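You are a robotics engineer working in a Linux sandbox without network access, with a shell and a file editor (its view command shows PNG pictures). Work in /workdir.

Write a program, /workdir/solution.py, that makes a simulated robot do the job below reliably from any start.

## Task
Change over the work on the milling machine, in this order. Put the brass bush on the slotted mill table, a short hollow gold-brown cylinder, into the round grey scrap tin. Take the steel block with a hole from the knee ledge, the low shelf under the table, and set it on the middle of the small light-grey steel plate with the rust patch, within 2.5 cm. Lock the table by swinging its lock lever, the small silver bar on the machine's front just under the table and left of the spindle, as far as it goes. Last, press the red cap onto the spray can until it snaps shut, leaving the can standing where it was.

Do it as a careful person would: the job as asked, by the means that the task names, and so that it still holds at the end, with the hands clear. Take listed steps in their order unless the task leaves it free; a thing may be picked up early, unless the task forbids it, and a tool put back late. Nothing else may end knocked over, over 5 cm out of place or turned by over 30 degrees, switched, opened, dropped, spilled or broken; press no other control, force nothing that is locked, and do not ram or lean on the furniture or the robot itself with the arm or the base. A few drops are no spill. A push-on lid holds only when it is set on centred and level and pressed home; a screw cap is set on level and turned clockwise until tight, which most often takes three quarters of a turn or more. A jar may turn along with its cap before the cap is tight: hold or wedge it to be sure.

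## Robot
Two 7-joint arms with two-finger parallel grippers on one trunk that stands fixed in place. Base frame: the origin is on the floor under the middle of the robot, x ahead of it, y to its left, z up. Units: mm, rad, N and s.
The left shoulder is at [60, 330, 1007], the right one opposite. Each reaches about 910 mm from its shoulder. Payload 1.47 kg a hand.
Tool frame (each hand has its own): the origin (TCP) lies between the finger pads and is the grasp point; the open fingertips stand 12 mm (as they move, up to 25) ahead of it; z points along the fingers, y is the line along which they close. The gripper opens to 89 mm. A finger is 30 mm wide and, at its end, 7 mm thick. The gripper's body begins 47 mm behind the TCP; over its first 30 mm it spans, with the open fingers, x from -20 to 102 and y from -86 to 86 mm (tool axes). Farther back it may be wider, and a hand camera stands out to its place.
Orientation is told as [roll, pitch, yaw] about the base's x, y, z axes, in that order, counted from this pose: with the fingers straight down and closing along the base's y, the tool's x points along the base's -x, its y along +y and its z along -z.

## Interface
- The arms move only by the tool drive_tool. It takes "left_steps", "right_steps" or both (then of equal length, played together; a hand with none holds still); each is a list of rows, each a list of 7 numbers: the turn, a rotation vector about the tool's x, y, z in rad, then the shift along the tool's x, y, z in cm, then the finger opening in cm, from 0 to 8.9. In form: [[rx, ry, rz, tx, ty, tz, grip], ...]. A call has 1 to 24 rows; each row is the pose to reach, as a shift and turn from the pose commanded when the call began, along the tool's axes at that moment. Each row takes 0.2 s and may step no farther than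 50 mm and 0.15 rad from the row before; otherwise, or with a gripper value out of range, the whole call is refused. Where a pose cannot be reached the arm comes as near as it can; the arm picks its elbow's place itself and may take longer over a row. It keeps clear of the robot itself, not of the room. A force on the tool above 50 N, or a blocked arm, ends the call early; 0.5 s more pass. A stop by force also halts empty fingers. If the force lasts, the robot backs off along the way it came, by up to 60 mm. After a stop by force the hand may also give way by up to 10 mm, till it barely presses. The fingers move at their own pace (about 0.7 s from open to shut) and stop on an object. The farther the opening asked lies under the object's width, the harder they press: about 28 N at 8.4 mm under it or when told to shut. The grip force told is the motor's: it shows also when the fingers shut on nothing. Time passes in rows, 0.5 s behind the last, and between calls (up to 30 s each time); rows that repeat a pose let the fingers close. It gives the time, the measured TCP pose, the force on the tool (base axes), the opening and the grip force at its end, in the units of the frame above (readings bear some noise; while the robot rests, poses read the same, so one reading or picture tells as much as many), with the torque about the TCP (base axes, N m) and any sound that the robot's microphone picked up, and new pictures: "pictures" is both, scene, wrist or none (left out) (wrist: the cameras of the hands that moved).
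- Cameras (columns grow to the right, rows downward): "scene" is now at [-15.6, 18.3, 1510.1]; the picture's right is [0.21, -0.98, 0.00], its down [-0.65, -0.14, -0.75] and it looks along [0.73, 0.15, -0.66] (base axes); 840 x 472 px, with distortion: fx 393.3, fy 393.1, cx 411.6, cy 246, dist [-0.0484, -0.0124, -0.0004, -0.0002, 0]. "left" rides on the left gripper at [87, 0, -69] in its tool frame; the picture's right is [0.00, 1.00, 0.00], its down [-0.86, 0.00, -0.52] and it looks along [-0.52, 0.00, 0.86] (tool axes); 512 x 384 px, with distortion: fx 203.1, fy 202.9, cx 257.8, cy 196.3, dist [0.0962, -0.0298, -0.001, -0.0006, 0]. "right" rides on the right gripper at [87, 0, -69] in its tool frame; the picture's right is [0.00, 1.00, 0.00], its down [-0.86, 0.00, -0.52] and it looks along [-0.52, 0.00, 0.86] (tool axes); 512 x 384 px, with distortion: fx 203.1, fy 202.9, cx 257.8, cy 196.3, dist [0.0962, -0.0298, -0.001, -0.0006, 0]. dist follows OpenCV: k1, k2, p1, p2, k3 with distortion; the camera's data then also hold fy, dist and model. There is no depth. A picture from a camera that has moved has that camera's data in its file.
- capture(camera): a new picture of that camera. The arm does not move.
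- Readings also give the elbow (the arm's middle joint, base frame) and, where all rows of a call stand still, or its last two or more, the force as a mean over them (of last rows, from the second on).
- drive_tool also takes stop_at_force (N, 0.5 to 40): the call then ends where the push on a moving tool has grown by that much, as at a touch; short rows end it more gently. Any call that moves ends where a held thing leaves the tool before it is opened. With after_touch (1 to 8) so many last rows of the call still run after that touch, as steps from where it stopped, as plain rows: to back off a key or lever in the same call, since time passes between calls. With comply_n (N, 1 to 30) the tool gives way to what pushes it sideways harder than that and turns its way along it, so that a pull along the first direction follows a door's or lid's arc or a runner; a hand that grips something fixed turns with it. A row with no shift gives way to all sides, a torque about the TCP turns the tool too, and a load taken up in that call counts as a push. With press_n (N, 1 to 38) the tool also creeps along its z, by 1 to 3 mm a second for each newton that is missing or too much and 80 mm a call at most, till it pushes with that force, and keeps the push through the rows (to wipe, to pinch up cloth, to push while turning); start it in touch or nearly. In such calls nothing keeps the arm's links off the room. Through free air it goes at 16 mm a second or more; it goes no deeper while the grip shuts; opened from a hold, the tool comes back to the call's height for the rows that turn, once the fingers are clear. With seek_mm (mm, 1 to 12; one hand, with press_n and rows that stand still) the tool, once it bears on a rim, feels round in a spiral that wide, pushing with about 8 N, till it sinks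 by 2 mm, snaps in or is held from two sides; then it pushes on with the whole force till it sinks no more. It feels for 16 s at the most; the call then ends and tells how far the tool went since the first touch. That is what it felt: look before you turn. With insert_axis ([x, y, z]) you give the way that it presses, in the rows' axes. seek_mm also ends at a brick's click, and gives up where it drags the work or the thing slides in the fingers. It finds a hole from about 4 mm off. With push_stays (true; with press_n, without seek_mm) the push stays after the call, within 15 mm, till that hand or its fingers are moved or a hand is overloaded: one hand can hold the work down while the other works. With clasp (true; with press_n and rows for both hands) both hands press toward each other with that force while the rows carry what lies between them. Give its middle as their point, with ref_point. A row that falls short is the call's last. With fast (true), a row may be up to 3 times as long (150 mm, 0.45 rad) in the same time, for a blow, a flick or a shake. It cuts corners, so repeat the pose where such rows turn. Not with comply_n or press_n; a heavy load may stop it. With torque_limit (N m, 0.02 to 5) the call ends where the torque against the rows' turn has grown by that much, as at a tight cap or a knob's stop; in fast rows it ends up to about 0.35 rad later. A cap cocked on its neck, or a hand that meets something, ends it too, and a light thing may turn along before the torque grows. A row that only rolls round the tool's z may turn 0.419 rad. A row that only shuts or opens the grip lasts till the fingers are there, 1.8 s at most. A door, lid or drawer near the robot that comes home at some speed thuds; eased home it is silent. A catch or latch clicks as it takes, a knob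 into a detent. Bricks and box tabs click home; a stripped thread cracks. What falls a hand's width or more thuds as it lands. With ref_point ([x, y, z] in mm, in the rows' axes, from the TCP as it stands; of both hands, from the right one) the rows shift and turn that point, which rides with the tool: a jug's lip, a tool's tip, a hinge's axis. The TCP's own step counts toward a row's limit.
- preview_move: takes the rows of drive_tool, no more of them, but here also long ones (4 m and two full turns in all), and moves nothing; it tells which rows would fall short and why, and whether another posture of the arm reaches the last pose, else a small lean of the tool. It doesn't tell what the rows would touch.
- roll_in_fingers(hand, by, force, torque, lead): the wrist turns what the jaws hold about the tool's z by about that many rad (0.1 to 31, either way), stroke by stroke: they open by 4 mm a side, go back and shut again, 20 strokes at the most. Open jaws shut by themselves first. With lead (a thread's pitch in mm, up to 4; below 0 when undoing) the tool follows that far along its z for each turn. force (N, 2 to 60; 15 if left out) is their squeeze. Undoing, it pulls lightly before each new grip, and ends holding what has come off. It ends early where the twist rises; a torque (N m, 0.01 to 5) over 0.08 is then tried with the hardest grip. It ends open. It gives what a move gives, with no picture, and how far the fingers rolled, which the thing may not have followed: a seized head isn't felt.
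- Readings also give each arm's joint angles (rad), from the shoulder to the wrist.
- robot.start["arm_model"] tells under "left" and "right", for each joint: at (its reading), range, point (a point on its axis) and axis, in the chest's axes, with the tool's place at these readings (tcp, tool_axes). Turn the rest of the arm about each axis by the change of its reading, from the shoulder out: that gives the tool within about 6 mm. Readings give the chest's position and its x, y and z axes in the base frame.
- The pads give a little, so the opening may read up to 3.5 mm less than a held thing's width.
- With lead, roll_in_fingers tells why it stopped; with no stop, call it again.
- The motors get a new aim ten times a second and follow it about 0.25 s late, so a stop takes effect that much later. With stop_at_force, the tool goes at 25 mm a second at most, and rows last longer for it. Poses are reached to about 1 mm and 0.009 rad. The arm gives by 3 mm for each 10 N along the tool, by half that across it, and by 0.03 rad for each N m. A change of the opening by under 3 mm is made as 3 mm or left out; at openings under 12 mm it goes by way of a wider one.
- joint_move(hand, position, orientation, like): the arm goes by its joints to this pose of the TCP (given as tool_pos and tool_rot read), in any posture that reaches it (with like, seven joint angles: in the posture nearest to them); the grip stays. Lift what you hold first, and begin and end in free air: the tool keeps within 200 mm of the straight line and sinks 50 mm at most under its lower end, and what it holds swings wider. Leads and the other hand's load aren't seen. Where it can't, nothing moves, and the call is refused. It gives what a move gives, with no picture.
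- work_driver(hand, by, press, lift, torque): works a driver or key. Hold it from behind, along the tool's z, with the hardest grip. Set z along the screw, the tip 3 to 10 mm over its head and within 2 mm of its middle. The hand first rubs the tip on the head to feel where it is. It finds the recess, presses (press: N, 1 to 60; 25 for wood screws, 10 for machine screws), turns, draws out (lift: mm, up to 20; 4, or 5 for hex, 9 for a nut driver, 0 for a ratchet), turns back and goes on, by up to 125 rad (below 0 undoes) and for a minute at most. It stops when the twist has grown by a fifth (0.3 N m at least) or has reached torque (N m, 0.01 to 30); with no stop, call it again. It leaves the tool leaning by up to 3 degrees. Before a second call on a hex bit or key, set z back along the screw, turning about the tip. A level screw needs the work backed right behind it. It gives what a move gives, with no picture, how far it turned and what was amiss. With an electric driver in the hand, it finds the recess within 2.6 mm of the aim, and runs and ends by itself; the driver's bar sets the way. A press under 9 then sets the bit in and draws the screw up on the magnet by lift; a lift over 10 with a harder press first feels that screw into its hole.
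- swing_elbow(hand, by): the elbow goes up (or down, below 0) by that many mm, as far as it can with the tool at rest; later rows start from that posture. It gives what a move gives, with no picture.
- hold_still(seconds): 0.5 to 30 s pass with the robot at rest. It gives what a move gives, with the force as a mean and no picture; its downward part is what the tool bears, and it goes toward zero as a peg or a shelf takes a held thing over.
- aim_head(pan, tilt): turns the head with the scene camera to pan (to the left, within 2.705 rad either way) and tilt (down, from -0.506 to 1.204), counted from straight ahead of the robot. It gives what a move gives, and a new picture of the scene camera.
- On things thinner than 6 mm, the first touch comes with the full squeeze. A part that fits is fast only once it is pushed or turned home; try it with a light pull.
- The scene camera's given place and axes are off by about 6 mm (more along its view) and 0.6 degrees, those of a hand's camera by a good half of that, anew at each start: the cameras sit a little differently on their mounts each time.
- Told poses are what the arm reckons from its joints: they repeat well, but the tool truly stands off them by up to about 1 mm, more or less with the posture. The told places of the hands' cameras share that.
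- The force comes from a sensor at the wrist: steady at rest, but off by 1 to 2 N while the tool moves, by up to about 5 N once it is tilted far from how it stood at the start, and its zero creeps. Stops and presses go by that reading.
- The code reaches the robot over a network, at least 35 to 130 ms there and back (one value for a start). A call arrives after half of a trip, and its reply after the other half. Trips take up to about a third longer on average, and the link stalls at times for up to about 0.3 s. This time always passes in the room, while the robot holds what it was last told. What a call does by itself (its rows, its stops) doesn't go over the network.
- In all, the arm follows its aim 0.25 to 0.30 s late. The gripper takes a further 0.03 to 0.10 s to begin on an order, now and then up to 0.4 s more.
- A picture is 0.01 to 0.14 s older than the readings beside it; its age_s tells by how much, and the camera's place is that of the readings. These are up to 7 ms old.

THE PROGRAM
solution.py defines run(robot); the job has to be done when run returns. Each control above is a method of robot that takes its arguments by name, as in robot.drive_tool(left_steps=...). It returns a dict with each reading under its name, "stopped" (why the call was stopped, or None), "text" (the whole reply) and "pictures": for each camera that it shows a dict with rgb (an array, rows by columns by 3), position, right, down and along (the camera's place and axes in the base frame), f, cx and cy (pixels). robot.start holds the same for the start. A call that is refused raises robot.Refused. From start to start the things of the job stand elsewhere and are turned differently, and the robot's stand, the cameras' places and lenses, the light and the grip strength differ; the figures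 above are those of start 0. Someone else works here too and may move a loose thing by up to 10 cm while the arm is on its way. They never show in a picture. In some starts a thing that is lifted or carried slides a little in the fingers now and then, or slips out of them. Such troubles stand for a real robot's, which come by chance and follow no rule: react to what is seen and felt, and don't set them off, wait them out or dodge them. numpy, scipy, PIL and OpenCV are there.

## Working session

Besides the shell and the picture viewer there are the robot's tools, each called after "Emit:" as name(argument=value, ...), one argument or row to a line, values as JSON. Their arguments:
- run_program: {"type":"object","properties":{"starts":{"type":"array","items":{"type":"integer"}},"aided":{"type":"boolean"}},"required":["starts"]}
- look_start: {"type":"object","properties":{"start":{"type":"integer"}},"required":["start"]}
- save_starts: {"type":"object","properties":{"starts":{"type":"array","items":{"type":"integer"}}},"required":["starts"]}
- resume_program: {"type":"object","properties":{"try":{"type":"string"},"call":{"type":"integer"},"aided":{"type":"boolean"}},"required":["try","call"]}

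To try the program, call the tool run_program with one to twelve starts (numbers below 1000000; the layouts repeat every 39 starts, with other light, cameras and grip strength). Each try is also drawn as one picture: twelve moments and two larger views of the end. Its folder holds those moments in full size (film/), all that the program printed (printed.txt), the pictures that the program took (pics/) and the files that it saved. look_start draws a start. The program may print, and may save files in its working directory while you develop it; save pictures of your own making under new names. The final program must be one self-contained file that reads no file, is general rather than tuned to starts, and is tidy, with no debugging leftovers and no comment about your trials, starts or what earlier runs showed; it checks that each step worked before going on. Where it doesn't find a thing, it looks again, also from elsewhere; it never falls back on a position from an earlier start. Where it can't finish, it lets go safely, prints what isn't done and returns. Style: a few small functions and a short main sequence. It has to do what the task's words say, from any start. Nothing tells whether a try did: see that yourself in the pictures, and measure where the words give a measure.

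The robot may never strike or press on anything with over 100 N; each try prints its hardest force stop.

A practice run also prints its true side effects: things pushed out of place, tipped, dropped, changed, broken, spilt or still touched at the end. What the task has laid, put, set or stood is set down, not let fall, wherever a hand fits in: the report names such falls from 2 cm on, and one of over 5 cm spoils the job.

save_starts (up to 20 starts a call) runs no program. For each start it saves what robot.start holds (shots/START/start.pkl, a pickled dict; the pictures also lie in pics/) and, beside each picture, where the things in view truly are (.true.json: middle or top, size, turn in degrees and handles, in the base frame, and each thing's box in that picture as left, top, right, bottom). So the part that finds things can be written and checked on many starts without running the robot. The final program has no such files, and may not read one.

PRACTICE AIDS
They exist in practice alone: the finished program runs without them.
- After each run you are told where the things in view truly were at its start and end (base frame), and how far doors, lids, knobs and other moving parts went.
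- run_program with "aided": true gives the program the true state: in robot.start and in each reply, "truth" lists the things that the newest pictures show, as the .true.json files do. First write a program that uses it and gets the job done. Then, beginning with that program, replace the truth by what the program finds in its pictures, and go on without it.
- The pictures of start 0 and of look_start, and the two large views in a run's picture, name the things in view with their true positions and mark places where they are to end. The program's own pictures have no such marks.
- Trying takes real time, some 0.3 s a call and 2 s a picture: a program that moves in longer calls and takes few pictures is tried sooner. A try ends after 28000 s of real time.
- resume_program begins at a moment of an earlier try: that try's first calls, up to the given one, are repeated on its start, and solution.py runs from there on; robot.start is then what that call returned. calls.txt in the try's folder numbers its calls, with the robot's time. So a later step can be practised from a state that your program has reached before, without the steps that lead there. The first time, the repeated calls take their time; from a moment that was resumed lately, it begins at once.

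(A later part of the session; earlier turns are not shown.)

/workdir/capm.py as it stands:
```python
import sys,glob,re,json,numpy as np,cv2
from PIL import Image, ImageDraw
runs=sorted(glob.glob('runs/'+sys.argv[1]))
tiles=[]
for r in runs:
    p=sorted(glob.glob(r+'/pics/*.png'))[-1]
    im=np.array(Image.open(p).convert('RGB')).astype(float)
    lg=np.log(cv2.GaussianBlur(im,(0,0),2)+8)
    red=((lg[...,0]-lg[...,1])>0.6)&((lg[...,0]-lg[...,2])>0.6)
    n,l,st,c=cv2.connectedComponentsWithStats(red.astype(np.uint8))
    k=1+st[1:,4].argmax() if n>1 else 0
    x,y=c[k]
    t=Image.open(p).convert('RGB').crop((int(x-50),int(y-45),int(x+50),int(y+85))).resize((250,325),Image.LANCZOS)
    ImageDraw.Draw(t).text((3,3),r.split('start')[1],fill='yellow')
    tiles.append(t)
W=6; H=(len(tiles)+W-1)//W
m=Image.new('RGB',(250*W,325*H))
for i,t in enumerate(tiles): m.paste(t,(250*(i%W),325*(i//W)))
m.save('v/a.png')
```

Emit:
run_program(
  starts=[490,491,492,493,494,495,496,497,498,499,500,501],
)

```text
start 490: the program ran to its end; ended at 280 s after 168 calls; force stops 0; side effects: none; picture: runs/080_start490/film.png
truly, at the start (base frame, mm): blind bush middle [565.0, 238.0, 978.0], turned -90.0 degrees; scrap tin middle [609.0, 368.0, 970.0], turned -171.0 degrees; half-chamfered steel block middle [441.0, 173.0, 747.0], turned 152.0 degrees; steel plate middle [565.0, 238.0, 948.0], turned -90.0 degrees; table lock lever middle [470.0, 165.0, 815.0], turned to 0.0 degrees (shut 0.0, open 70.0); penetrating oil can middle [691.0, -286.0, 1021.0], turned 93.0 degrees; quill lock lever middle [593.0, -98.0, 1332.0], turned to 0.0 degrees (shut 0.0, open 80.0); quill middle [625.0, 30.0, 1292.0], slid to -0.0 (shut 0.0, open 60.0); spindle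 middle [625.0, 30.0, 1168.0], turned to 0.0 degrees (shut 0.0, open 360.0); lid middle [505.0, -130.0, 963.0], turned -90.0 degrees; mill table middle [599.0, 54.0, 911.0], slid to 0.0 (shut -60.0, open 60.0)
truly, at the end (base frame, mm): blind bush middle [610.0, 369.0, 974.0], turned -75.0 degrees; scrap tin middle [609.0, 368.0, 970.0], turned -170.0 degrees; half-chamfered steel block middle [567.0, 237.0, 974.0], turned 108.0 degrees; steel plate middle [565.0, 238.0, 948.0], turned -90.0 degrees; table lock lever middle [470.0, 172.0, 806.0], turned to 70.0 degrees (shut 0.0, open 70.0); penetrating oil can middle [691.0, -286.0, 1021.0], turned 93.0 degrees; red tray middle [230.0, -920.0, 914.0], turned -91.0 degrees; green tray middle [-50.0, -920.0, 914.0], turned -89.0 degrees
truly, parts that move: table lock lever turns from 0 (shut) to 70 (open) degrees: 0 at the start, 0 to 70 on the way, 70 at the end; quill lock lever turns from 0 (shut) to 80 (open) degrees: 0 at the start, 0 to 0 on the way, 0 at the end; quill slides from 0 (shut) to 60 (open) mm: -0 at the start, -0 to -0 on the way, -0 at the end; spindle turns from 0 (shut) to 360 (open) degrees: 0 at the start, 0 to 0 on the way, 0 at the end; mill table slides from -60 (shut) to 60 (open) mm: 0 at the start, 0 to 0 on the way, 0 at the end; left table handwheel turns from 0 (shut) to 360 (open) degrees: 0 at the start, 0 to 0 on the way, 0 at the end; saddle lock lever turns from 0 (shut) to 70 (open) degrees: 0 at the start, 0 to 0 on the way, 0 at the end; right table handwheel turns from 0 (shut) to 360 (open) degrees: 0 at the start, 0 to 0 on the way, 0 at the end
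All done.

start 491: the program ran to its end; ended at 261 s after 154 calls; force stops 0; side effects: none; picture: runs/080_start491/film.png
truly, at the start (base frame, mm): blind bush middle [765.0, 227.0, 978.0], turned -90.0 degrees; scrap tin middle [745.0, 376.0, 970.0], turned -90.0 degrees; half-chamfered steel block middle [579.0, 167.0, 746.0], turned -174.0 degrees; steel plate middle [765.0, 227.0, 948.0], turned -90.0 degrees; table lock lever middle [670.0, 165.0, 815.0], turned to 0.0 degrees (shut 0.0, open 70.0); penetrating oil can middle [725.0, -228.0, 1021.0], turned -68.0 degrees; mains switch middle [658.0, -25.0, 1422.0], turned to 90.0 degrees (shut 0.0, open 90.0); lid middle [705.0, -130.0, 963.0], turned -90.0 degrees; quill lock lever middle [793.0, -98.0, 1332.0], turned to 0.0 degrees (shut 0.0, open 80.0)
truly, at the end (base frame, mm): blind bush middle [746.0, 378.0, 974.0], turned -77.0 degrees; scrap tin middle [745.0, 376.0, 970.0], turned -90.0 degrees; half-chamfered steel block middle [765.0, 227.0, 974.0], turned 172.0 degrees; steel plate middle [765.0, 227.0, 948.0], turned -90.0 degrees; table lock lever middle [670.0, 172.0, 806.0], turned to 70.0 degrees (shut 0.0, open 70.0); penetrating oil can middle [725.0, -228.0, 1021.0], turned -68.0 degrees; green tray middle [150.0, -920.0, 914.0], turned -89.0 degrees; raw steel block middle [385.0, -840.0, 922.0], turned -98.0 degrees; plug gauge middle [-26.0, -849.0, 908.0], turned -75.0 degrees; raw steel block middle [473.0, -840.0, 922.0], turned -89.0 degrees; red tray middle [430.0, -920.0, 914.0], turned -91.0 degrees
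truly, parts that move: table lock lever turns from 0 (shut) to 70 (open) degrees: 0 at the start, 0 to 70 on the way, 70 at the end; mains switch turns from 0 (shut) to 90 (open) degrees: 90 at the start, 90 to 90 on the way, 90 at the end; quill lock lever turns from 0 (shut) to 80 (open) degrees: 0 at the start, 0 to 0 on the way, 0 at the end; spindle turns from 0 (shut) to 360 (open) degrees: 0 at the start, 0 to 0 on the way, 0 at the end; quill slides from 0 (shut) to 60 (open) mm: -0 at the start, -0 to -0 on the way, -0 at the end; saddle lock lever turns from 0 (shut) to 70 (open) degrees: 0 at the start, 0 to 0 on the way, 0 at the end; mill table slides from -60 (shut) to 60 (open) mm: 0 at the start, 0 to 0 on the way, 0 at the end; right table handwheel turns from 0 (shut) to 360 (open) degrees: 0 at the start, 0 to 0 on the way, 0 at the end
All done.

start 492: the program ran to its end; ended at 279 s after 165 calls; force stops 0; side effects: none; picture: runs/080_start492/film.png
truly, at the start (base frame, mm): blind bush middle [601.0, 256.0, 978.0], turned -90.0 degrees; scrap tin middle [621.0, 387.0, 970.0], turned -99.0 degrees; half-chamfered steel block middle [492.0, 215.0, 746.0], turned -76.0 degrees; steel plate middle [601.0, 256.0, 948.0], turned -90.0 degrees; table lock lever middle [570.0, 215.0, 815.0], turned to 0.0 degrees (shut 0.0, open 70.0); penetrating oil can middle [708.0, -178.0, 1021.0], turned 28.0 degrees; lid middle [605.0, -80.0, 963.0], turned -90.0 degrees; quill lock lever middle [693.0, -48.0, 1332.0], turned to 0.0 degrees (shut 0.0, open 80.0); spindle middle [725.0, 80.0, 1168.0], turned to 0.0 degrees (shut 0.0, open 360.0); quill middle [725.0, 80.0, 1292.0], slid to -0.0 (shut 0.0, open 60.0); flat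 file middle [731.0, -326.0, 947.0], turned -94.0 degrees; saddle lock lever middle [563.0, -122.0, 805.0], turned to 0.0 degrees (shut 0.0, open 70.0)
truly, at the end (base frame, mm): blind bush middle [620.0, 387.0, 974.0], turned -76.0 degrees; scrap tin middle [621.0, 387.0, 970.0], turned -99.0 degrees; half-chamfered steel block middle [602.0, 256.0, 974.0], turned -42.0 degrees; steel plate middle [601.0, 256.0, 948.0], turned -90.0 degrees; table lock lever middle [570.0, 222.0, 806.0], turned to 70.0 degrees (shut 0.0, open 70.0); penetrating oil can middle [708.0, -179.0, 1021.0], turned 28.0 degrees; raw steel block middle [285.0, -790.0, 922.0], turned -98.0 degrees; raw steel block middle [373.0, -790.0, 922.0], turned -89.0 degrees; green tray middle [50.0, -870.0, 914.0], turned -89.0 degrees; red tray middle [330.0, -870.0, 914.0], turned -91.0 degrees; raw steel block middle [373.0, -870.0, 922.0], turned -86.0 degrees; plug gauge middle [-126.0, -799.0, 908.0], turned -75.0 degrees
truly, parts that move: table lock lever turns from 0 (shut) to 70 (open) degrees: 0 at the start, 0 to 70 on the way, 70 at the end; quill lock lever turns from 0 (shut) to 80 (open) degrees: 0 at the start, 0 to 0 on the way, 0 at the end; spindle turns from 0 (shut) to 360 (open) degrees: 0 at the start, 0 to 0 on the way, 0 at the end; quill slides from 0 (shut) to 60 (open) mm: -0 at the start, -0 to -0 on the way, -0 at the end; saddle lock lever turns from 0 (shut) to 70 (open) degrees: 0 at the start, 0 to 0 on the way, 0 at the end; mill table slides from -60 (shut) to 60 (open) mm: 0 at the start, 0 to 0 on the way, 0 at the end; right table handwheel turns from 0 (shut) to 360 (open) degrees: 0 at the start, 0 to 0 on the way, 0 at the end; left table handwheel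 turns from 0 (shut) to 360 (open) degrees: 0 at the start, 0 to 0 on the way, 0 at the end
All done.

start 493: the program ran to its end; ended at 247 s after 155 calls; force stops 0; side effects: none; picture: runs/080_start493/film.png
truly, at the start (base frame, mm): blind bush middle [665.0, 178.0, 978.0], turned -90.0 degrees; scrap tin middle [621.0, 301.0, 970.0], turned 173.0 degrees; half-chamfered steel block middle [503.0, 177.0, 746.0], turned 12.0 degrees; steel plate middle [665.0, 178.0, 948.0], turned -90.0 degrees; table lock lever middle [570.0, 165.0, 815.0], turned to 0.0 degrees (shut 0.0, open 70.0); penetrating oil can middle [703.0, -215.0, 1021.0], turned 21.0 degrees; mains switch middle [558.0, -25.0, 1422.0], turned to 90.0 degrees (shut 0.0, open 90.0); speed dial middle [558.0, -25.0, 1475.0], turned to 0.0 degrees (shut -50.0, open 50.0); quill lock lever middle [693.0, -98.0, 1332.0], turned to 0.0 degrees (shut 0.0, open 80.0); lid middle [605.0, -130.0, 963.0], turned -90.0 degrees; spindle middle [725.0, 30.0, 1168.0], turned to 0.0 degrees (shut 0.0, open 360.0); quill middle [725.0, 30.0, 1292.0], slid to -0.0 (shut 0.0, open 60.0)
truly, at the end (base frame, mm): blind bush middle [619.0, 300.0, 974.0], turned -80.0 degrees; scrap tin middle [620.0, 301.0, 970.0], turned 173.0 degrees; half-chamfered steel block middle [664.0, 178.0, 974.0], turned 15.0 degrees; steel plate middle [665.0, 178.0, 948.0], turned -90.0 degrees; table lock lever middle [570.0, 172.0, 806.0], turned to 70.0 degrees (shut 0.0, open 70.0); penetrating oil can middle [702.0, -215.0, 1021.0], turned 20.0 degrees; green tray middle [50.0, -920.0, 914.0], turned -89.0 degrees
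truly, parts that move: table lock lever turns from 0 (shut) to 70 (open) degrees: 0 at the start, 0 to 70 on the way, 70 at the end; mains switch turns from 0 (shut) to 90 (open) degrees: 90 at the start, 90 to 90 on the way, 90 at the end; speed dial turns from -50 (shut) to 50 (open) degrees: 0 at the start, 0 to 0 on the way, 0 at the end; quill lock lever turns from 0 (shut) to 80 (open) degrees: 0 at the start, 0 to 0 on the way, 0 at the end; spindle turns from 0 (shut) to 360 (open) degrees: 0 at the start, 0 to 0 on the way, 0 at the end; quill slides from 0 (shut) to 60 (open) mm: -0 at the start, -0 to -0 on the way, -0 at the end; feed lever turns from 0 (shut) to 66 (open) degrees: -0 at the start, -0 to -0 on the way, -0 at the end; saddle lock lever turns from 0 (shut) to 70 (open) degrees: 0 at the start, 0 to 0 on the way, 0 at the end
All done.

start 494: the program ran to its end; ended at 289 s after 166 calls; force stops 0; side effects: none; picture: runs/080_start494/film.png
truly, at the start (base frame, mm): blind bush middle [665.0, 304.0, 978.0], turned -90.0 degrees; scrap tin middle [648.0, 414.0, 970.0], turned 92.0 degrees; half-chamfered steel block middle [492.0, 215.0, 746.0], turned -76.0 degrees; steel plate middle [665.0, 304.0, 948.0], turned -90.0 degrees; table lock lever middle [570.0, 215.0, 815.0], turned to 0.0 degrees (shut 0.0, open 70.0); penetrating oil can middle [646.0, -222.0, 1021.0], turned -69.0 degrees; mains switch middle [558.0, 25.0, 1422.0], turned to 90.0 degrees (shut 0.0, open 90.0); speed dial middle [558.0, 25.0, 1475.0], turned to 0.0 degrees (shut -50.0, open 50.0); quill lock lever middle [693.0, -48.0, 1332.0], turned to 0.0 degrees (shut 0.0, open 80.0); lid middle [605.0, -80.0, 963.0], turned -90.0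 degrees; quill middle [725.0, 80.0, 1292.0], slid to -0.0 (shut 0.0, open 60.0); spindle middle [725.0, 80.0, 1168.0], turned to 0.0 degrees (shut 0.0, open 360.0)
truly, at the end (base frame, mm): blind bush middle [650.0, 414.0, 974.0], turned -71.0 degrees; scrap tin middle [648.0, 414.0, 970.0], turned 92.0 degrees; half-chamfered steel block middle [663.0, 305.0, 974.0], turned -63.0 degrees; steel plate middle [665.0, 304.0, 948.0], turned -90.0 degrees; table lock lever middle [570.0, 222.0, 806.0], turned to 70.0 degrees (shut 0.0, open 70.0); penetrating oil can middle [646.0, -222.0, 1021.0], turned -69.0 degrees; raw steel block middle [285.0, -790.0, 922.0], turned -98.0 degrees; green tray middle [50.0, -870.0, 914.0], turned -89.0 degrees; red tray middle [330.0, -870.0, 914.0], turned -91.0 degrees; plug gauge middle [-126.0, -799.0, 908.0], turned -75.0 degrees
truly, parts that move: table lock lever turns from 0 (shut) to 70 (open) degrees: 0 at the start, 0 to 70 on the way, 70 at the end; mains switch turns from 0 (shut) to 90 (open) degrees: 90 at the start, 90 to 90 on the way, 90 at the end; speed dial turns from -50 (shut) to 50 (open) degrees: 0 at the start, 0 to 0 on the way, 0 at the end; quill lock lever turns from 0 (shut) to 80 (open) degrees: 0 at the start, 0 to 0 on the way, 0 at the end; quill slides from 0 (shut) to 60 (open) mm: -0 at the start, -0 to -0 on the way, -0 at the end; spindle turns from 0 (shut) to 360 (open) degrees: 0 at the start, 0 to 0 on the way, 0 at the end; saddle lock lever turns from 0 (shut) to 70 (open) degrees: 0 at the start, 0 to 0 on the way, 0 at the end; mill table slides from -60 (shut) to 60 (open) mm: 0 at the start, 0 to 0 on the way, 0 at the end
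All done.

start 495: the program ran to its end; ended at 283 s after 165 calls; force stops 0; side effects: none; picture: runs/080_start495/film.png
truly, at the start (base frame, mm): blind bush middle [665.0, 180.0, 978.0], turned -90.0 degrees; scrap tin middle [685.0, 345.0, 970.0], turned -160.0 degrees; half-chamfered steel block middle [523.0, 168.0, 747.0], turned 10.0 degrees; steel plate middle [665.0, 180.0, 948.0], turned -90.0 degrees; table lock lever middle [570.0, 165.0, 815.0], turned to 0.0 degrees (shut 0.0, open 70.0); penetrating oil can middle [772.0, -205.0, 1021.0], turned 47.0 degrees; mains switch middle [558.0, -25.0, 1422.0], turned to 90.0 degrees (shut 0.0, open 90.0); quill lock lever middle [693.0, -98.0, 1332.0], turned to 0.0 degrees (shut 0.0, open 80.0); lid middle [605.0, -130.0, 963.0], turned -90.0 degrees; quill middle [725.0, 30.0, 1292.0], slid to -0.0 (shut 0.0, open 60.0); spindle middle [725.0, 30.0, 1168.0], turned to 0.0 degrees (shut 0.0, open 360.0)
truly, at the end (base frame, mm): blind bush middle [683.0, 343.0, 974.0], turned -75.0 degrees; scrap tin middle [685.0, 344.0, 970.0], turned -160.0 degrees; half-chamfered steel block middle [664.0, 179.0, 974.0], turned 11.0 degrees; steel plate middle [665.0, 180.0, 948.0], turned -90.0 degrees; table lock lever middle [570.0, 172.0, 806.0], turned to 70.0 degrees (shut 0.0, open 70.0); penetrating oil can middle [771.0, -207.0, 1021.0], turned 46.0 degrees; green tray middle [50.0, -920.0, 914.0], turned -89.0 degrees; red tray middle [330.0, -920.0, 914.0], turned -91.0 degrees
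truly, parts that move: table lock lever turns from 0 (shut) to 70 (open) degrees: 0 at the start, 0 to 70 on the way, 70 at the end; mains switch turns from 0 (shut) to 90 (open) degrees: 90 at the start, 90 to 90 on the way, 90 at the end; quill lock lever turns from 0 (shut) to 80 (open) degrees: 0 at the start, 0 to 0 on the way, 0 at the end; quill slides from 0 (shut) to 60 (open) mm: -0 at the start, -0 to -0 on the way, -0 at the end; spindle turns from 0 (shut) to 360 (open) degrees: 0 at the start, 0 to 0 on the way, 0 at the end; saddle lock lever turns from 0 (shut) to 70 (open) degrees: 0 at the start, 0 to 0 on the way, 0 at the end; mill table slides from -60 (shut) to 60 (open) mm: 0 at the start, 0 to 0 on the way, 0 at the end; right table handwheel turns from 0 (shut) to 360 (open) degrees: 0 at the start, 0 to 0 on the way, 0 at the end
All done.

start 496: the program ran to its end; ended at 347 s after 196 calls; force stops 0; side effects: none; picture: runs/080_start496/film.png
truly, at the start (base frame, mm): blind bush middle [665.0, 303.0, 978.0], turned -90.0 degrees; scrap tin middle [751.0, 433.0, 970.0], turned 20.0 degrees; half-chamfered steel block middle [492.0, 215.0, 746.0], turned -76.0 degrees; steel plate middle [665.0, 303.0, 948.0], turned -90.0 degrees; table lock lever middle [570.0, 215.0, 815.0], turned to 0.0 degrees (shut 0.0, open 70.0); penetrating oil can middle [587.0, -176.0, 1021.0], turned 140.0 degrees; lid middle [605.0, -80.0, 963.0], turned -90.0 degrees; quill middle [725.0, 80.0, 1292.0], slid to -0.0 (shut 0.0, open 60.0); spindle middle [725.0, 80.0, 1168.0], turned to 0.0 degrees (shut 0.0, open 360.0)
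truly, at the end (base frame, mm): blind bush middle [742.0, 437.0, 973.0], turned 92.0 degrees; scrap tin middle [750.0, 436.0, 970.0], turned 21.0 degrees; half-chamfered steel block middle [666.0, 302.0, 974.0], turned -92.0 degrees; steel plate middle [665.0, 303.0, 948.0], turned -90.0 degrees; table lock lever middle [570.0, 222.0, 806.0], turned to 70.0 degrees (shut 0.0, open 70.0); penetrating oil can middle [586.0, -176.0, 1021.0], turned 140.0 degrees; raw steel block middle [285.0, -790.0, 922.0], turned -98.0 degrees; green tray middle [50.0, -870.0, 914.0], turned -89.0 degrees; red tray middle [330.0, -870.0, 914.0], turned -91.0 degrees; plug gauge middle [-126.0, -799.0, 908.0], turned -75.0 degrees
truly, parts that move: table lock lever turns from 0 (shut) to 70 (open) degrees: 0 at the start, 0 to 70 on the way, 70 at the end; quill slides from 0 (shut) to 60 (open) mm: -0 at the start, -0 to -0 on the way, -0 at the end; spindle turns from 0 (shut) to 360 (open) degrees: 0 at the start, 0 to 0 on the way, 0 at the end; saddle lock lever turns from 0 (shut) to 70 (open) degrees: 0 at the start, 0 to 0 on the way, 0 at the end; mill table slides from -60 (shut) to 60 (open) mm: 0 at the start, 0 to 0 on the way, 0 at the end; right table handwheel turns from 0 (shut) to 360 (open) degrees: 0 at the start, 0 to 0 on the way, 0 at the end; left table handwheel turns from 0 (shut) to 360 (open) degrees: 0 at the start, 0 to 0 on the way, 0 at the end; saddle slides from -20 (shut) to 40 (open) mm: 0 at the start, 0 to 0 on the way, 0 at the end
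scrap_bush: the left hand did not get through (stopped in row 3 (left hand): the held thing left the tool; the commanded pose is now the measured one)
All done.

start 497: the program ran to its end; ended at 255 s after 154 calls; force stops 0; side effects: none; picture: runs/080_start497/film.png
truly, at the start (base frame, mm): blind bush middle [665.0, 245.0, 978.0], turned -90.0 degrees; scrap tin middle [645.0, 394.0, 970.0], turned -90.0 degrees; half-chamfered steel block middle [492.0, 165.0, 746.0], turned -76.0 degrees; steel plate middle [665.0, 245.0, 948.0], turned -90.0 degrees; table lock lever middle [570.0, 165.0, 815.0], turned to 0.0 degrees (shut 0.0, open 70.0); penetrating oil can middle [744.0, -265.0, 1021.0], turned -57.0 degrees; mains switch middle [558.0, -25.0, 1422.0], turned to 90.0 degrees (shut 0.0, open 90.0); speed dial middle [558.0, -25.0, 1475.0], turned to 0.0 degrees (shut -50.0, open 50.0); stop button middle [561.0, -55.0, 1540.0], slid to -0.0 (shut 0.0, open 5.0); start button middle [561.0, 5.0, 1540.0], slid to -0.0 (shut 0.0, open 5.0); quill lock lever middle [693.0, -98.0, 1332.0], turned to 0.0 degrees (shut 0.0, open 80.0); lid middle [605.0, -130.0, 963.0], turned -90.0 degrees; quill middle [725.0, 30.0, 1292.0], slid to -0.0 (shut 0.0, open 60.0); spindle middle [725.0, 30.0, 1168.0], turned to 0.0 degrees (shut 0.0, open 360.0)
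truly, at the end (base frame, mm): blind bush middle [645.0, 397.0, 974.0], turned -76.0 degrees; scrap tin middle [645.0, 395.0, 970.0], turned -90.0 degrees; half-chamfered steel block middle [665.0, 244.0, 974.0], turned -98.0 degrees; steel plate middle [665.0, 245.0, 948.0], turned -90.0 degrees; table lock lever middle [570.0, 172.0, 806.0], turned to 70.0 degrees (shut 0.0, open 70.0); penetrating oil can middle [744.0, -265.0, 1021.0], turned -57.0 degrees; green tray middle [50.0, -920.0, 914.0], turned -89.0 degrees
truly, parts that move: table lock lever turns from 0 (shut) to 70 (open) degrees: 0 at the start, 0 to 70 on the way, 70 at the end; mains switch turns from 0 (shut) to 90 (open) degrees: 90 at the start, 90 to 90 on the way, 90 at the end; speed dial turns from -50 (shut) to 50 (open) degrees: 0 at the start, 0 to 0 on the way, 0 at the end; stop button slides from 0 (shut) to 5 (open) mm: -0 at the start, -0 to -0 on the way, -0 at the end; start button slides from 0 (shut) to 5 (open) mm: -0 at the start, -0 to -0 on the way, -0 at the end; quill lock lever turns from 0 (shut) to 80 (open) degrees: 0 at the start, 0 to 0 on the way, 0 at the end; quill slides from 0 (shut) to 60 (open) mm: -0 at the start, -0 to -0 on the way, -0 at the end; spindle turns from 0 (shut) to 360 (open) degrees: 0 at the start, 0 to 0 on the way, 0 at the end
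All done.

start 498: the program ran to its end; ended at 281 s after 169 calls; force stops 0; side effects: none; picture: runs/080_start498/film.png
truly, at the start (base frame, mm): blind bush middle [665.0, 303.0, 978.0], turned -90.0 degrees; scrap tin middle [645.0, 452.0, 970.0], turned -90.0 degrees; half-chamfered steel block middle [492.0, 215.0, 746.0], turned -76.0 degrees; steel plate middle [665.0, 303.0, 948.0], turned -90.0 degrees; table lock lever middle [570.0, 215.0, 815.0], turned to 0.0 degrees (shut 0.0, open 70.0); penetrating oil can middle [679.0, -245.0, 1021.0], turned 29.0 degrees; mains switch middle [558.0, 25.0, 1422.0], turned to 90.0 degrees (shut 0.0, open 90.0); quill lock lever middle [693.0, -48.0, 1332.0], turned to 0.0 degrees (shut 0.0, open 80.0); quill middle [725.0, 80.0, 1292.0], slid to -0.0 (shut 0.0, open 60.0); lid middle [605.0, -80.0, 963.0], turned -90.0 degrees; spindle middle [725.0, 80.0, 1168.0], turned to 0.0 degrees (shut 0.0, open 360.0)
truly, at the end (base frame, mm): blind bush middle [644.0, 455.0, 974.0], turned -75.0 degrees; scrap tin middle [645.0, 453.0, 970.0], turned -90.0 degrees; half-chamfered steel block middle [665.0, 303.0, 974.0], turned -92.0 degrees; steel plate middle [665.0, 303.0, 948.0], turned -90.0 degrees; table lock lever middle [570.0, 222.0, 806.0], turned to 70.0 degrees (shut 0.0, open 70.0); penetrating oil can middle [677.0, -245.0, 1021.0], turned 30.0 degrees; raw steel block middle [285.0, -790.0, 922.0], turned -98.0 degrees; green tray middle [50.0, -870.0, 914.0], turned -89.0 degrees; red tray middle [330.0, -870.0, 914.0], turned -91.0 degrees; plug gauge middle [-126.0, -799.0, 908.0], turned -75.0 degrees
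truly, parts that move: table lock lever turns from 0 (shut) to 70 (open) degrees: 0 at the start, 0 to 70 on the way, 70 at the end; mains switch turns from 0 (shut) to 90 (open) degrees: 90 at the start, 90 to 90 on the way, 90 at the end; quill lock lever turns from 0 (shut) to 80 (open) degrees: 0 at the start, 0 to 0 on the way, 0 at the end; quill slides from 0 (shut) to 60 (open) mm: -0 at the start, -0 to -0 on the way, -0 at the end; spindle turns from 0 (shut) to 360 (open) degrees: 0 at the start, 0 to 0 on the way, 0 at the end; saddle lock lever turns from 0 (shut) to 70 (open) degrees: 0 at the start, 0 to 0 on the way, 0 at the end; mill table slides from -60 (shut) to 60 (open) mm: 0 at the start, 0 to 0 on the way, 0 at the end; right table handwheel turns from 0 (shut) to 360 (open) degrees: 0 at the start, 0 to 0 on the way, 0 at the end
All done.

start 499: the program ran to its end; ended at 287 s after 166 calls; force stops 0; side effects: none; picture: runs/080_start499/film.png
truly, at the start (base frame, mm): blind bush middle [715.0, 225.0, 978.0], turned -90.0 degrees; scrap tin middle [636.0, 436.0, 970.0], turned -8.0 degrees; half-chamfered steel block middle [542.0, 215.0, 746.0], turned -76.0 degrees; steel plate middle [715.0, 225.0, 948.0], turned -90.0 degrees; table lock lever middle [620.0, 215.0, 815.0], turned to 0.0 degrees (shut 0.0, open 70.0); penetrating oil can middle [796.0, -159.0, 1021.0], turned 160.0 degrees; quill lock lever middle [743.0, -48.0, 1332.0], turned to 0.0 degrees (shut 0.0, open 80.0)
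truly, at the end (base frame, mm): blind bush middle [636.0, 439.0, 974.0], turned -69.0 degrees; scrap tin middle [636.0, 437.0, 970.0], turned -8.0 degrees; half-chamfered steel block middle [717.0, 226.0, 974.0], turned -99.0 degrees; steel plate middle [715.0, 225.0, 948.0], turned -90.0 degrees; table lock lever middle [620.0, 222.0, 806.0], turned to 70.0 degrees (shut 0.0, open 70.0); penetrating oil can middle [794.0, -160.0, 1021.0], turned 159.0 degrees; green tray middle [100.0, -870.0, 914.0], turned -89.0 degrees; plug gauge middle [-76.0, -799.0, 908.0], turned -75.0 degrees; red tray middle [380.0, -870.0, 914.0], turned -91.0 degrees
truly, parts that move: table lock lever turns from 0 (shut) to 70 (open) degrees: 0 at the start, 0 to 70 on the way, 70 at the end; quill lock lever turns from 0 (shut) to 80 (open) degrees: 0 at the start, 0 to 0 on the way, 0 at the end; quill slides from 0 (shut) to 60 (open) mm: -0 at the start, -0 to -0 on the way, -0 at the end; spindle turns from 0 (shut) to 360 (open) degrees: 0 at the start, 0 to 0 on the way, 0 at the end; saddle lock lever turns from 0 (shut) to 70 (open) degrees: 0 at the start, 0 to 0 on the way, 0 at the end; mill table slides from -60 (shut) to 60 (open) mm: 0 at the start, 0 to 0 on the way, 0 at the end; right table handwheel turns from 0 (shut) to 360 (open) degrees: 0 at the start, 0 to 0 on the way, 0 at the end; left table handwheel turns from 0 (shut) to 360 (open) degrees: 0 at the start, 0 to 0 on the way, 0 at the end
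All done.

start 500: the program ran to its end; ended at 278 s after 165 calls; force stops 0; side effects: none; picture: runs/080_start500/film.png
truly, at the start (base frame, mm): blind bush middle [615.0, 246.0, 978.0], turned -90.0 degrees; scrap tin middle [593.0, 364.0, 970.0], turned 15.0 degrees; half-chamfered steel block middle [487.0, 169.0, 747.0], turned 95.0 degrees; steel plate middle [615.0, 246.0, 948.0], turned -90.0 degrees; table lock lever middle [520.0, 165.0, 815.0], turned to 0.0 degrees (shut 0.0, open 70.0); penetrating oil can middle [693.0, -218.0, 1021.0], turned 54.0 degrees; mains switch middle [508.0, -25.0, 1422.0], turned to 90.0 degrees (shut 0.0, open 90.0); quill lock lever middle [643.0, -98.0, 1332.0], turned to 0.0 degrees (shut 0.0, open 80.0); lid middle [555.0, -130.0, 963.0], turned -90.0 degrees; quill middle [675.0, 30.0, 1292.0], slid to -0.0 (shut 0.0, open 60.0); spindle middle [675.0, 30.0, 1168.0], turned to 0.0 degrees (shut 0.0, open 360.0)
truly, at the end (base frame, mm): blind bush middle [591.0, 361.0, 974.0], turned -78.0 degrees; scrap tin middle [592.0, 363.0, 970.0], turned 15.0 degrees; half-chamfered steel block middle [616.0, 246.0, 974.0], turned 107.0 degrees; steel plate middle [615.0, 246.0, 948.0], turned -90.0 degrees; table lock lever middle [520.0, 172.0, 806.0], turned to 70.0 degrees (shut 0.0, open 70.0); penetrating oil can middle [693.0, -218.0, 1021.0], turned 54.0 degrees; red tray middle [280.0, -920.0, 914.0], turned -91.0 degrees; green tray middle [0.0, -920.0, 914.0], turned -89.0 degrees
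truly, parts that move: table lock lever turns from 0 (shut) to 70 (open) degrees: 0 at the start, 0 to 70 on the way, 70 at the end; mains switch turns from 0 (shut) to 90 (open) degrees: 90 at the start, 90 to 90 on the way, 90 at the end; quill lock lever turns from 0 (shut) to 80 (open) degrees: 0 at the start, 0 to 0 on the way, 0 at the end; quill slides from 0 (shut) to 60 (open) mm: -0 at the start, -0 to -0 on the way, -0 at the end; spindle turns from 0 (shut) to 360 (open) degrees: 0 at the start, 0 to 0 on the way, 0 at the end; left table handwheel turns from 0 (shut) to 360 (open) degrees: 0 at the start, 0 to 0 on the way, 0 at the end; saddle lock lever turns from 0 (shut) to 70 (open) degrees: 0 at the start, 0 to 0 on the way, 0 at the end; mill table slides from -60 (shut) to 60 (open) mm: 0 at the start, 0 to 0 on the way, 0 at the end
All done.

start 501: the program ran to its end; ended at 269 s after 161 calls; force stops 0; side effects: none; picture: runs/080_start501/film.png
truly, at the start (base frame, mm): blind bush middle [665.0, 185.0, 978.0], turned -90.0 degrees; scrap tin middle [647.0, 348.0, 970.0], turned -98.0 degrees; half-chamfered steel block middle [535.0, 168.0, 747.0], turned -81.0 degrees; steel plate middle [665.0, 185.0, 948.0], turned -90.0 degrees; table lock lever middle [570.0, 165.0, 815.0], turned to 0.0 degrees (shut 0.0, open 70.0); penetrating oil can middle [756.0, -235.0, 1021.0], turned -154.0 degrees; quill lock lever middle [693.0, -98.0, 1332.0], turned to 0.0 degrees (shut 0.0, open 80.0); quill middle [725.0, 30.0, 1292.0], slid to -0.0 (shut 0.0, open 60.0); lid middle [605.0, -130.0, 963.0], turned -90.0 degrees
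truly, at the end (base frame, mm): blind bush middle [644.0, 345.0, 974.0], turned -75.0 degrees; scrap tin middle [646.0, 346.0, 970.0], turned -97.0 degrees; half-chamfered steel block middle [665.0, 186.0, 974.0], turned -78.0 degrees; steel plate middle [665.0, 185.0, 948.0], turned -90.0 degrees; table lock lever middle [570.0, 172.0, 806.0], turned to 70.0 degrees (shut 0.0, open 70.0); penetrating oil can middle [756.0, -235.0, 1021.0], turned -154.0 degrees; green tray middle [50.0, -920.0, 914.0], turned -89.0 degrees; plug gauge middle [-126.0, -849.0, 908.0], turned -75.0 degrees
truly, parts that move: table lock lever turns from 0 (shut) to 70 (open) degrees: 0 at the start, 0 to 70 on the way, 70 at the end; quill lock lever turns from 0 (shut) to 80 (open) degrees: 0 at the start, 0 to 0 on the way, 0 at the end; quill slides from 0 (shut) to 60 (open) mm: -0 at the start, -0 to -0 on the way, -0 at the end; spindle turns from 0 (shut) to 360 (open) degrees: 0 at the start, 0 to 0 on the way, 0 at the end; saddle lock lever turns from 0 (shut) to 70 (open) degrees: 0 at the start, 0 to 0 on the way, 0 at the end; mill table slides from -60 (shut) to 60 (open) mm: 0 at the start, 0 to 0 on the way, 0 at the end; right table handwheel turns from 0 (shut) to 360 (open) degrees: 0 at the start, 0 to 0 on the way, 0 at the end; left table handwheel turns from 0 (shut) to 360 (open) degrees: 0 at the start, 0 to 0 on the way, 0 at the end
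All done.
```

```bash
cd /workdir && export OMP_NUM_THREADS=1 && cp solution.py final_v7.py && cp -r src src_v9 && python capm.py '080_*'
```

```text
(no output)
```

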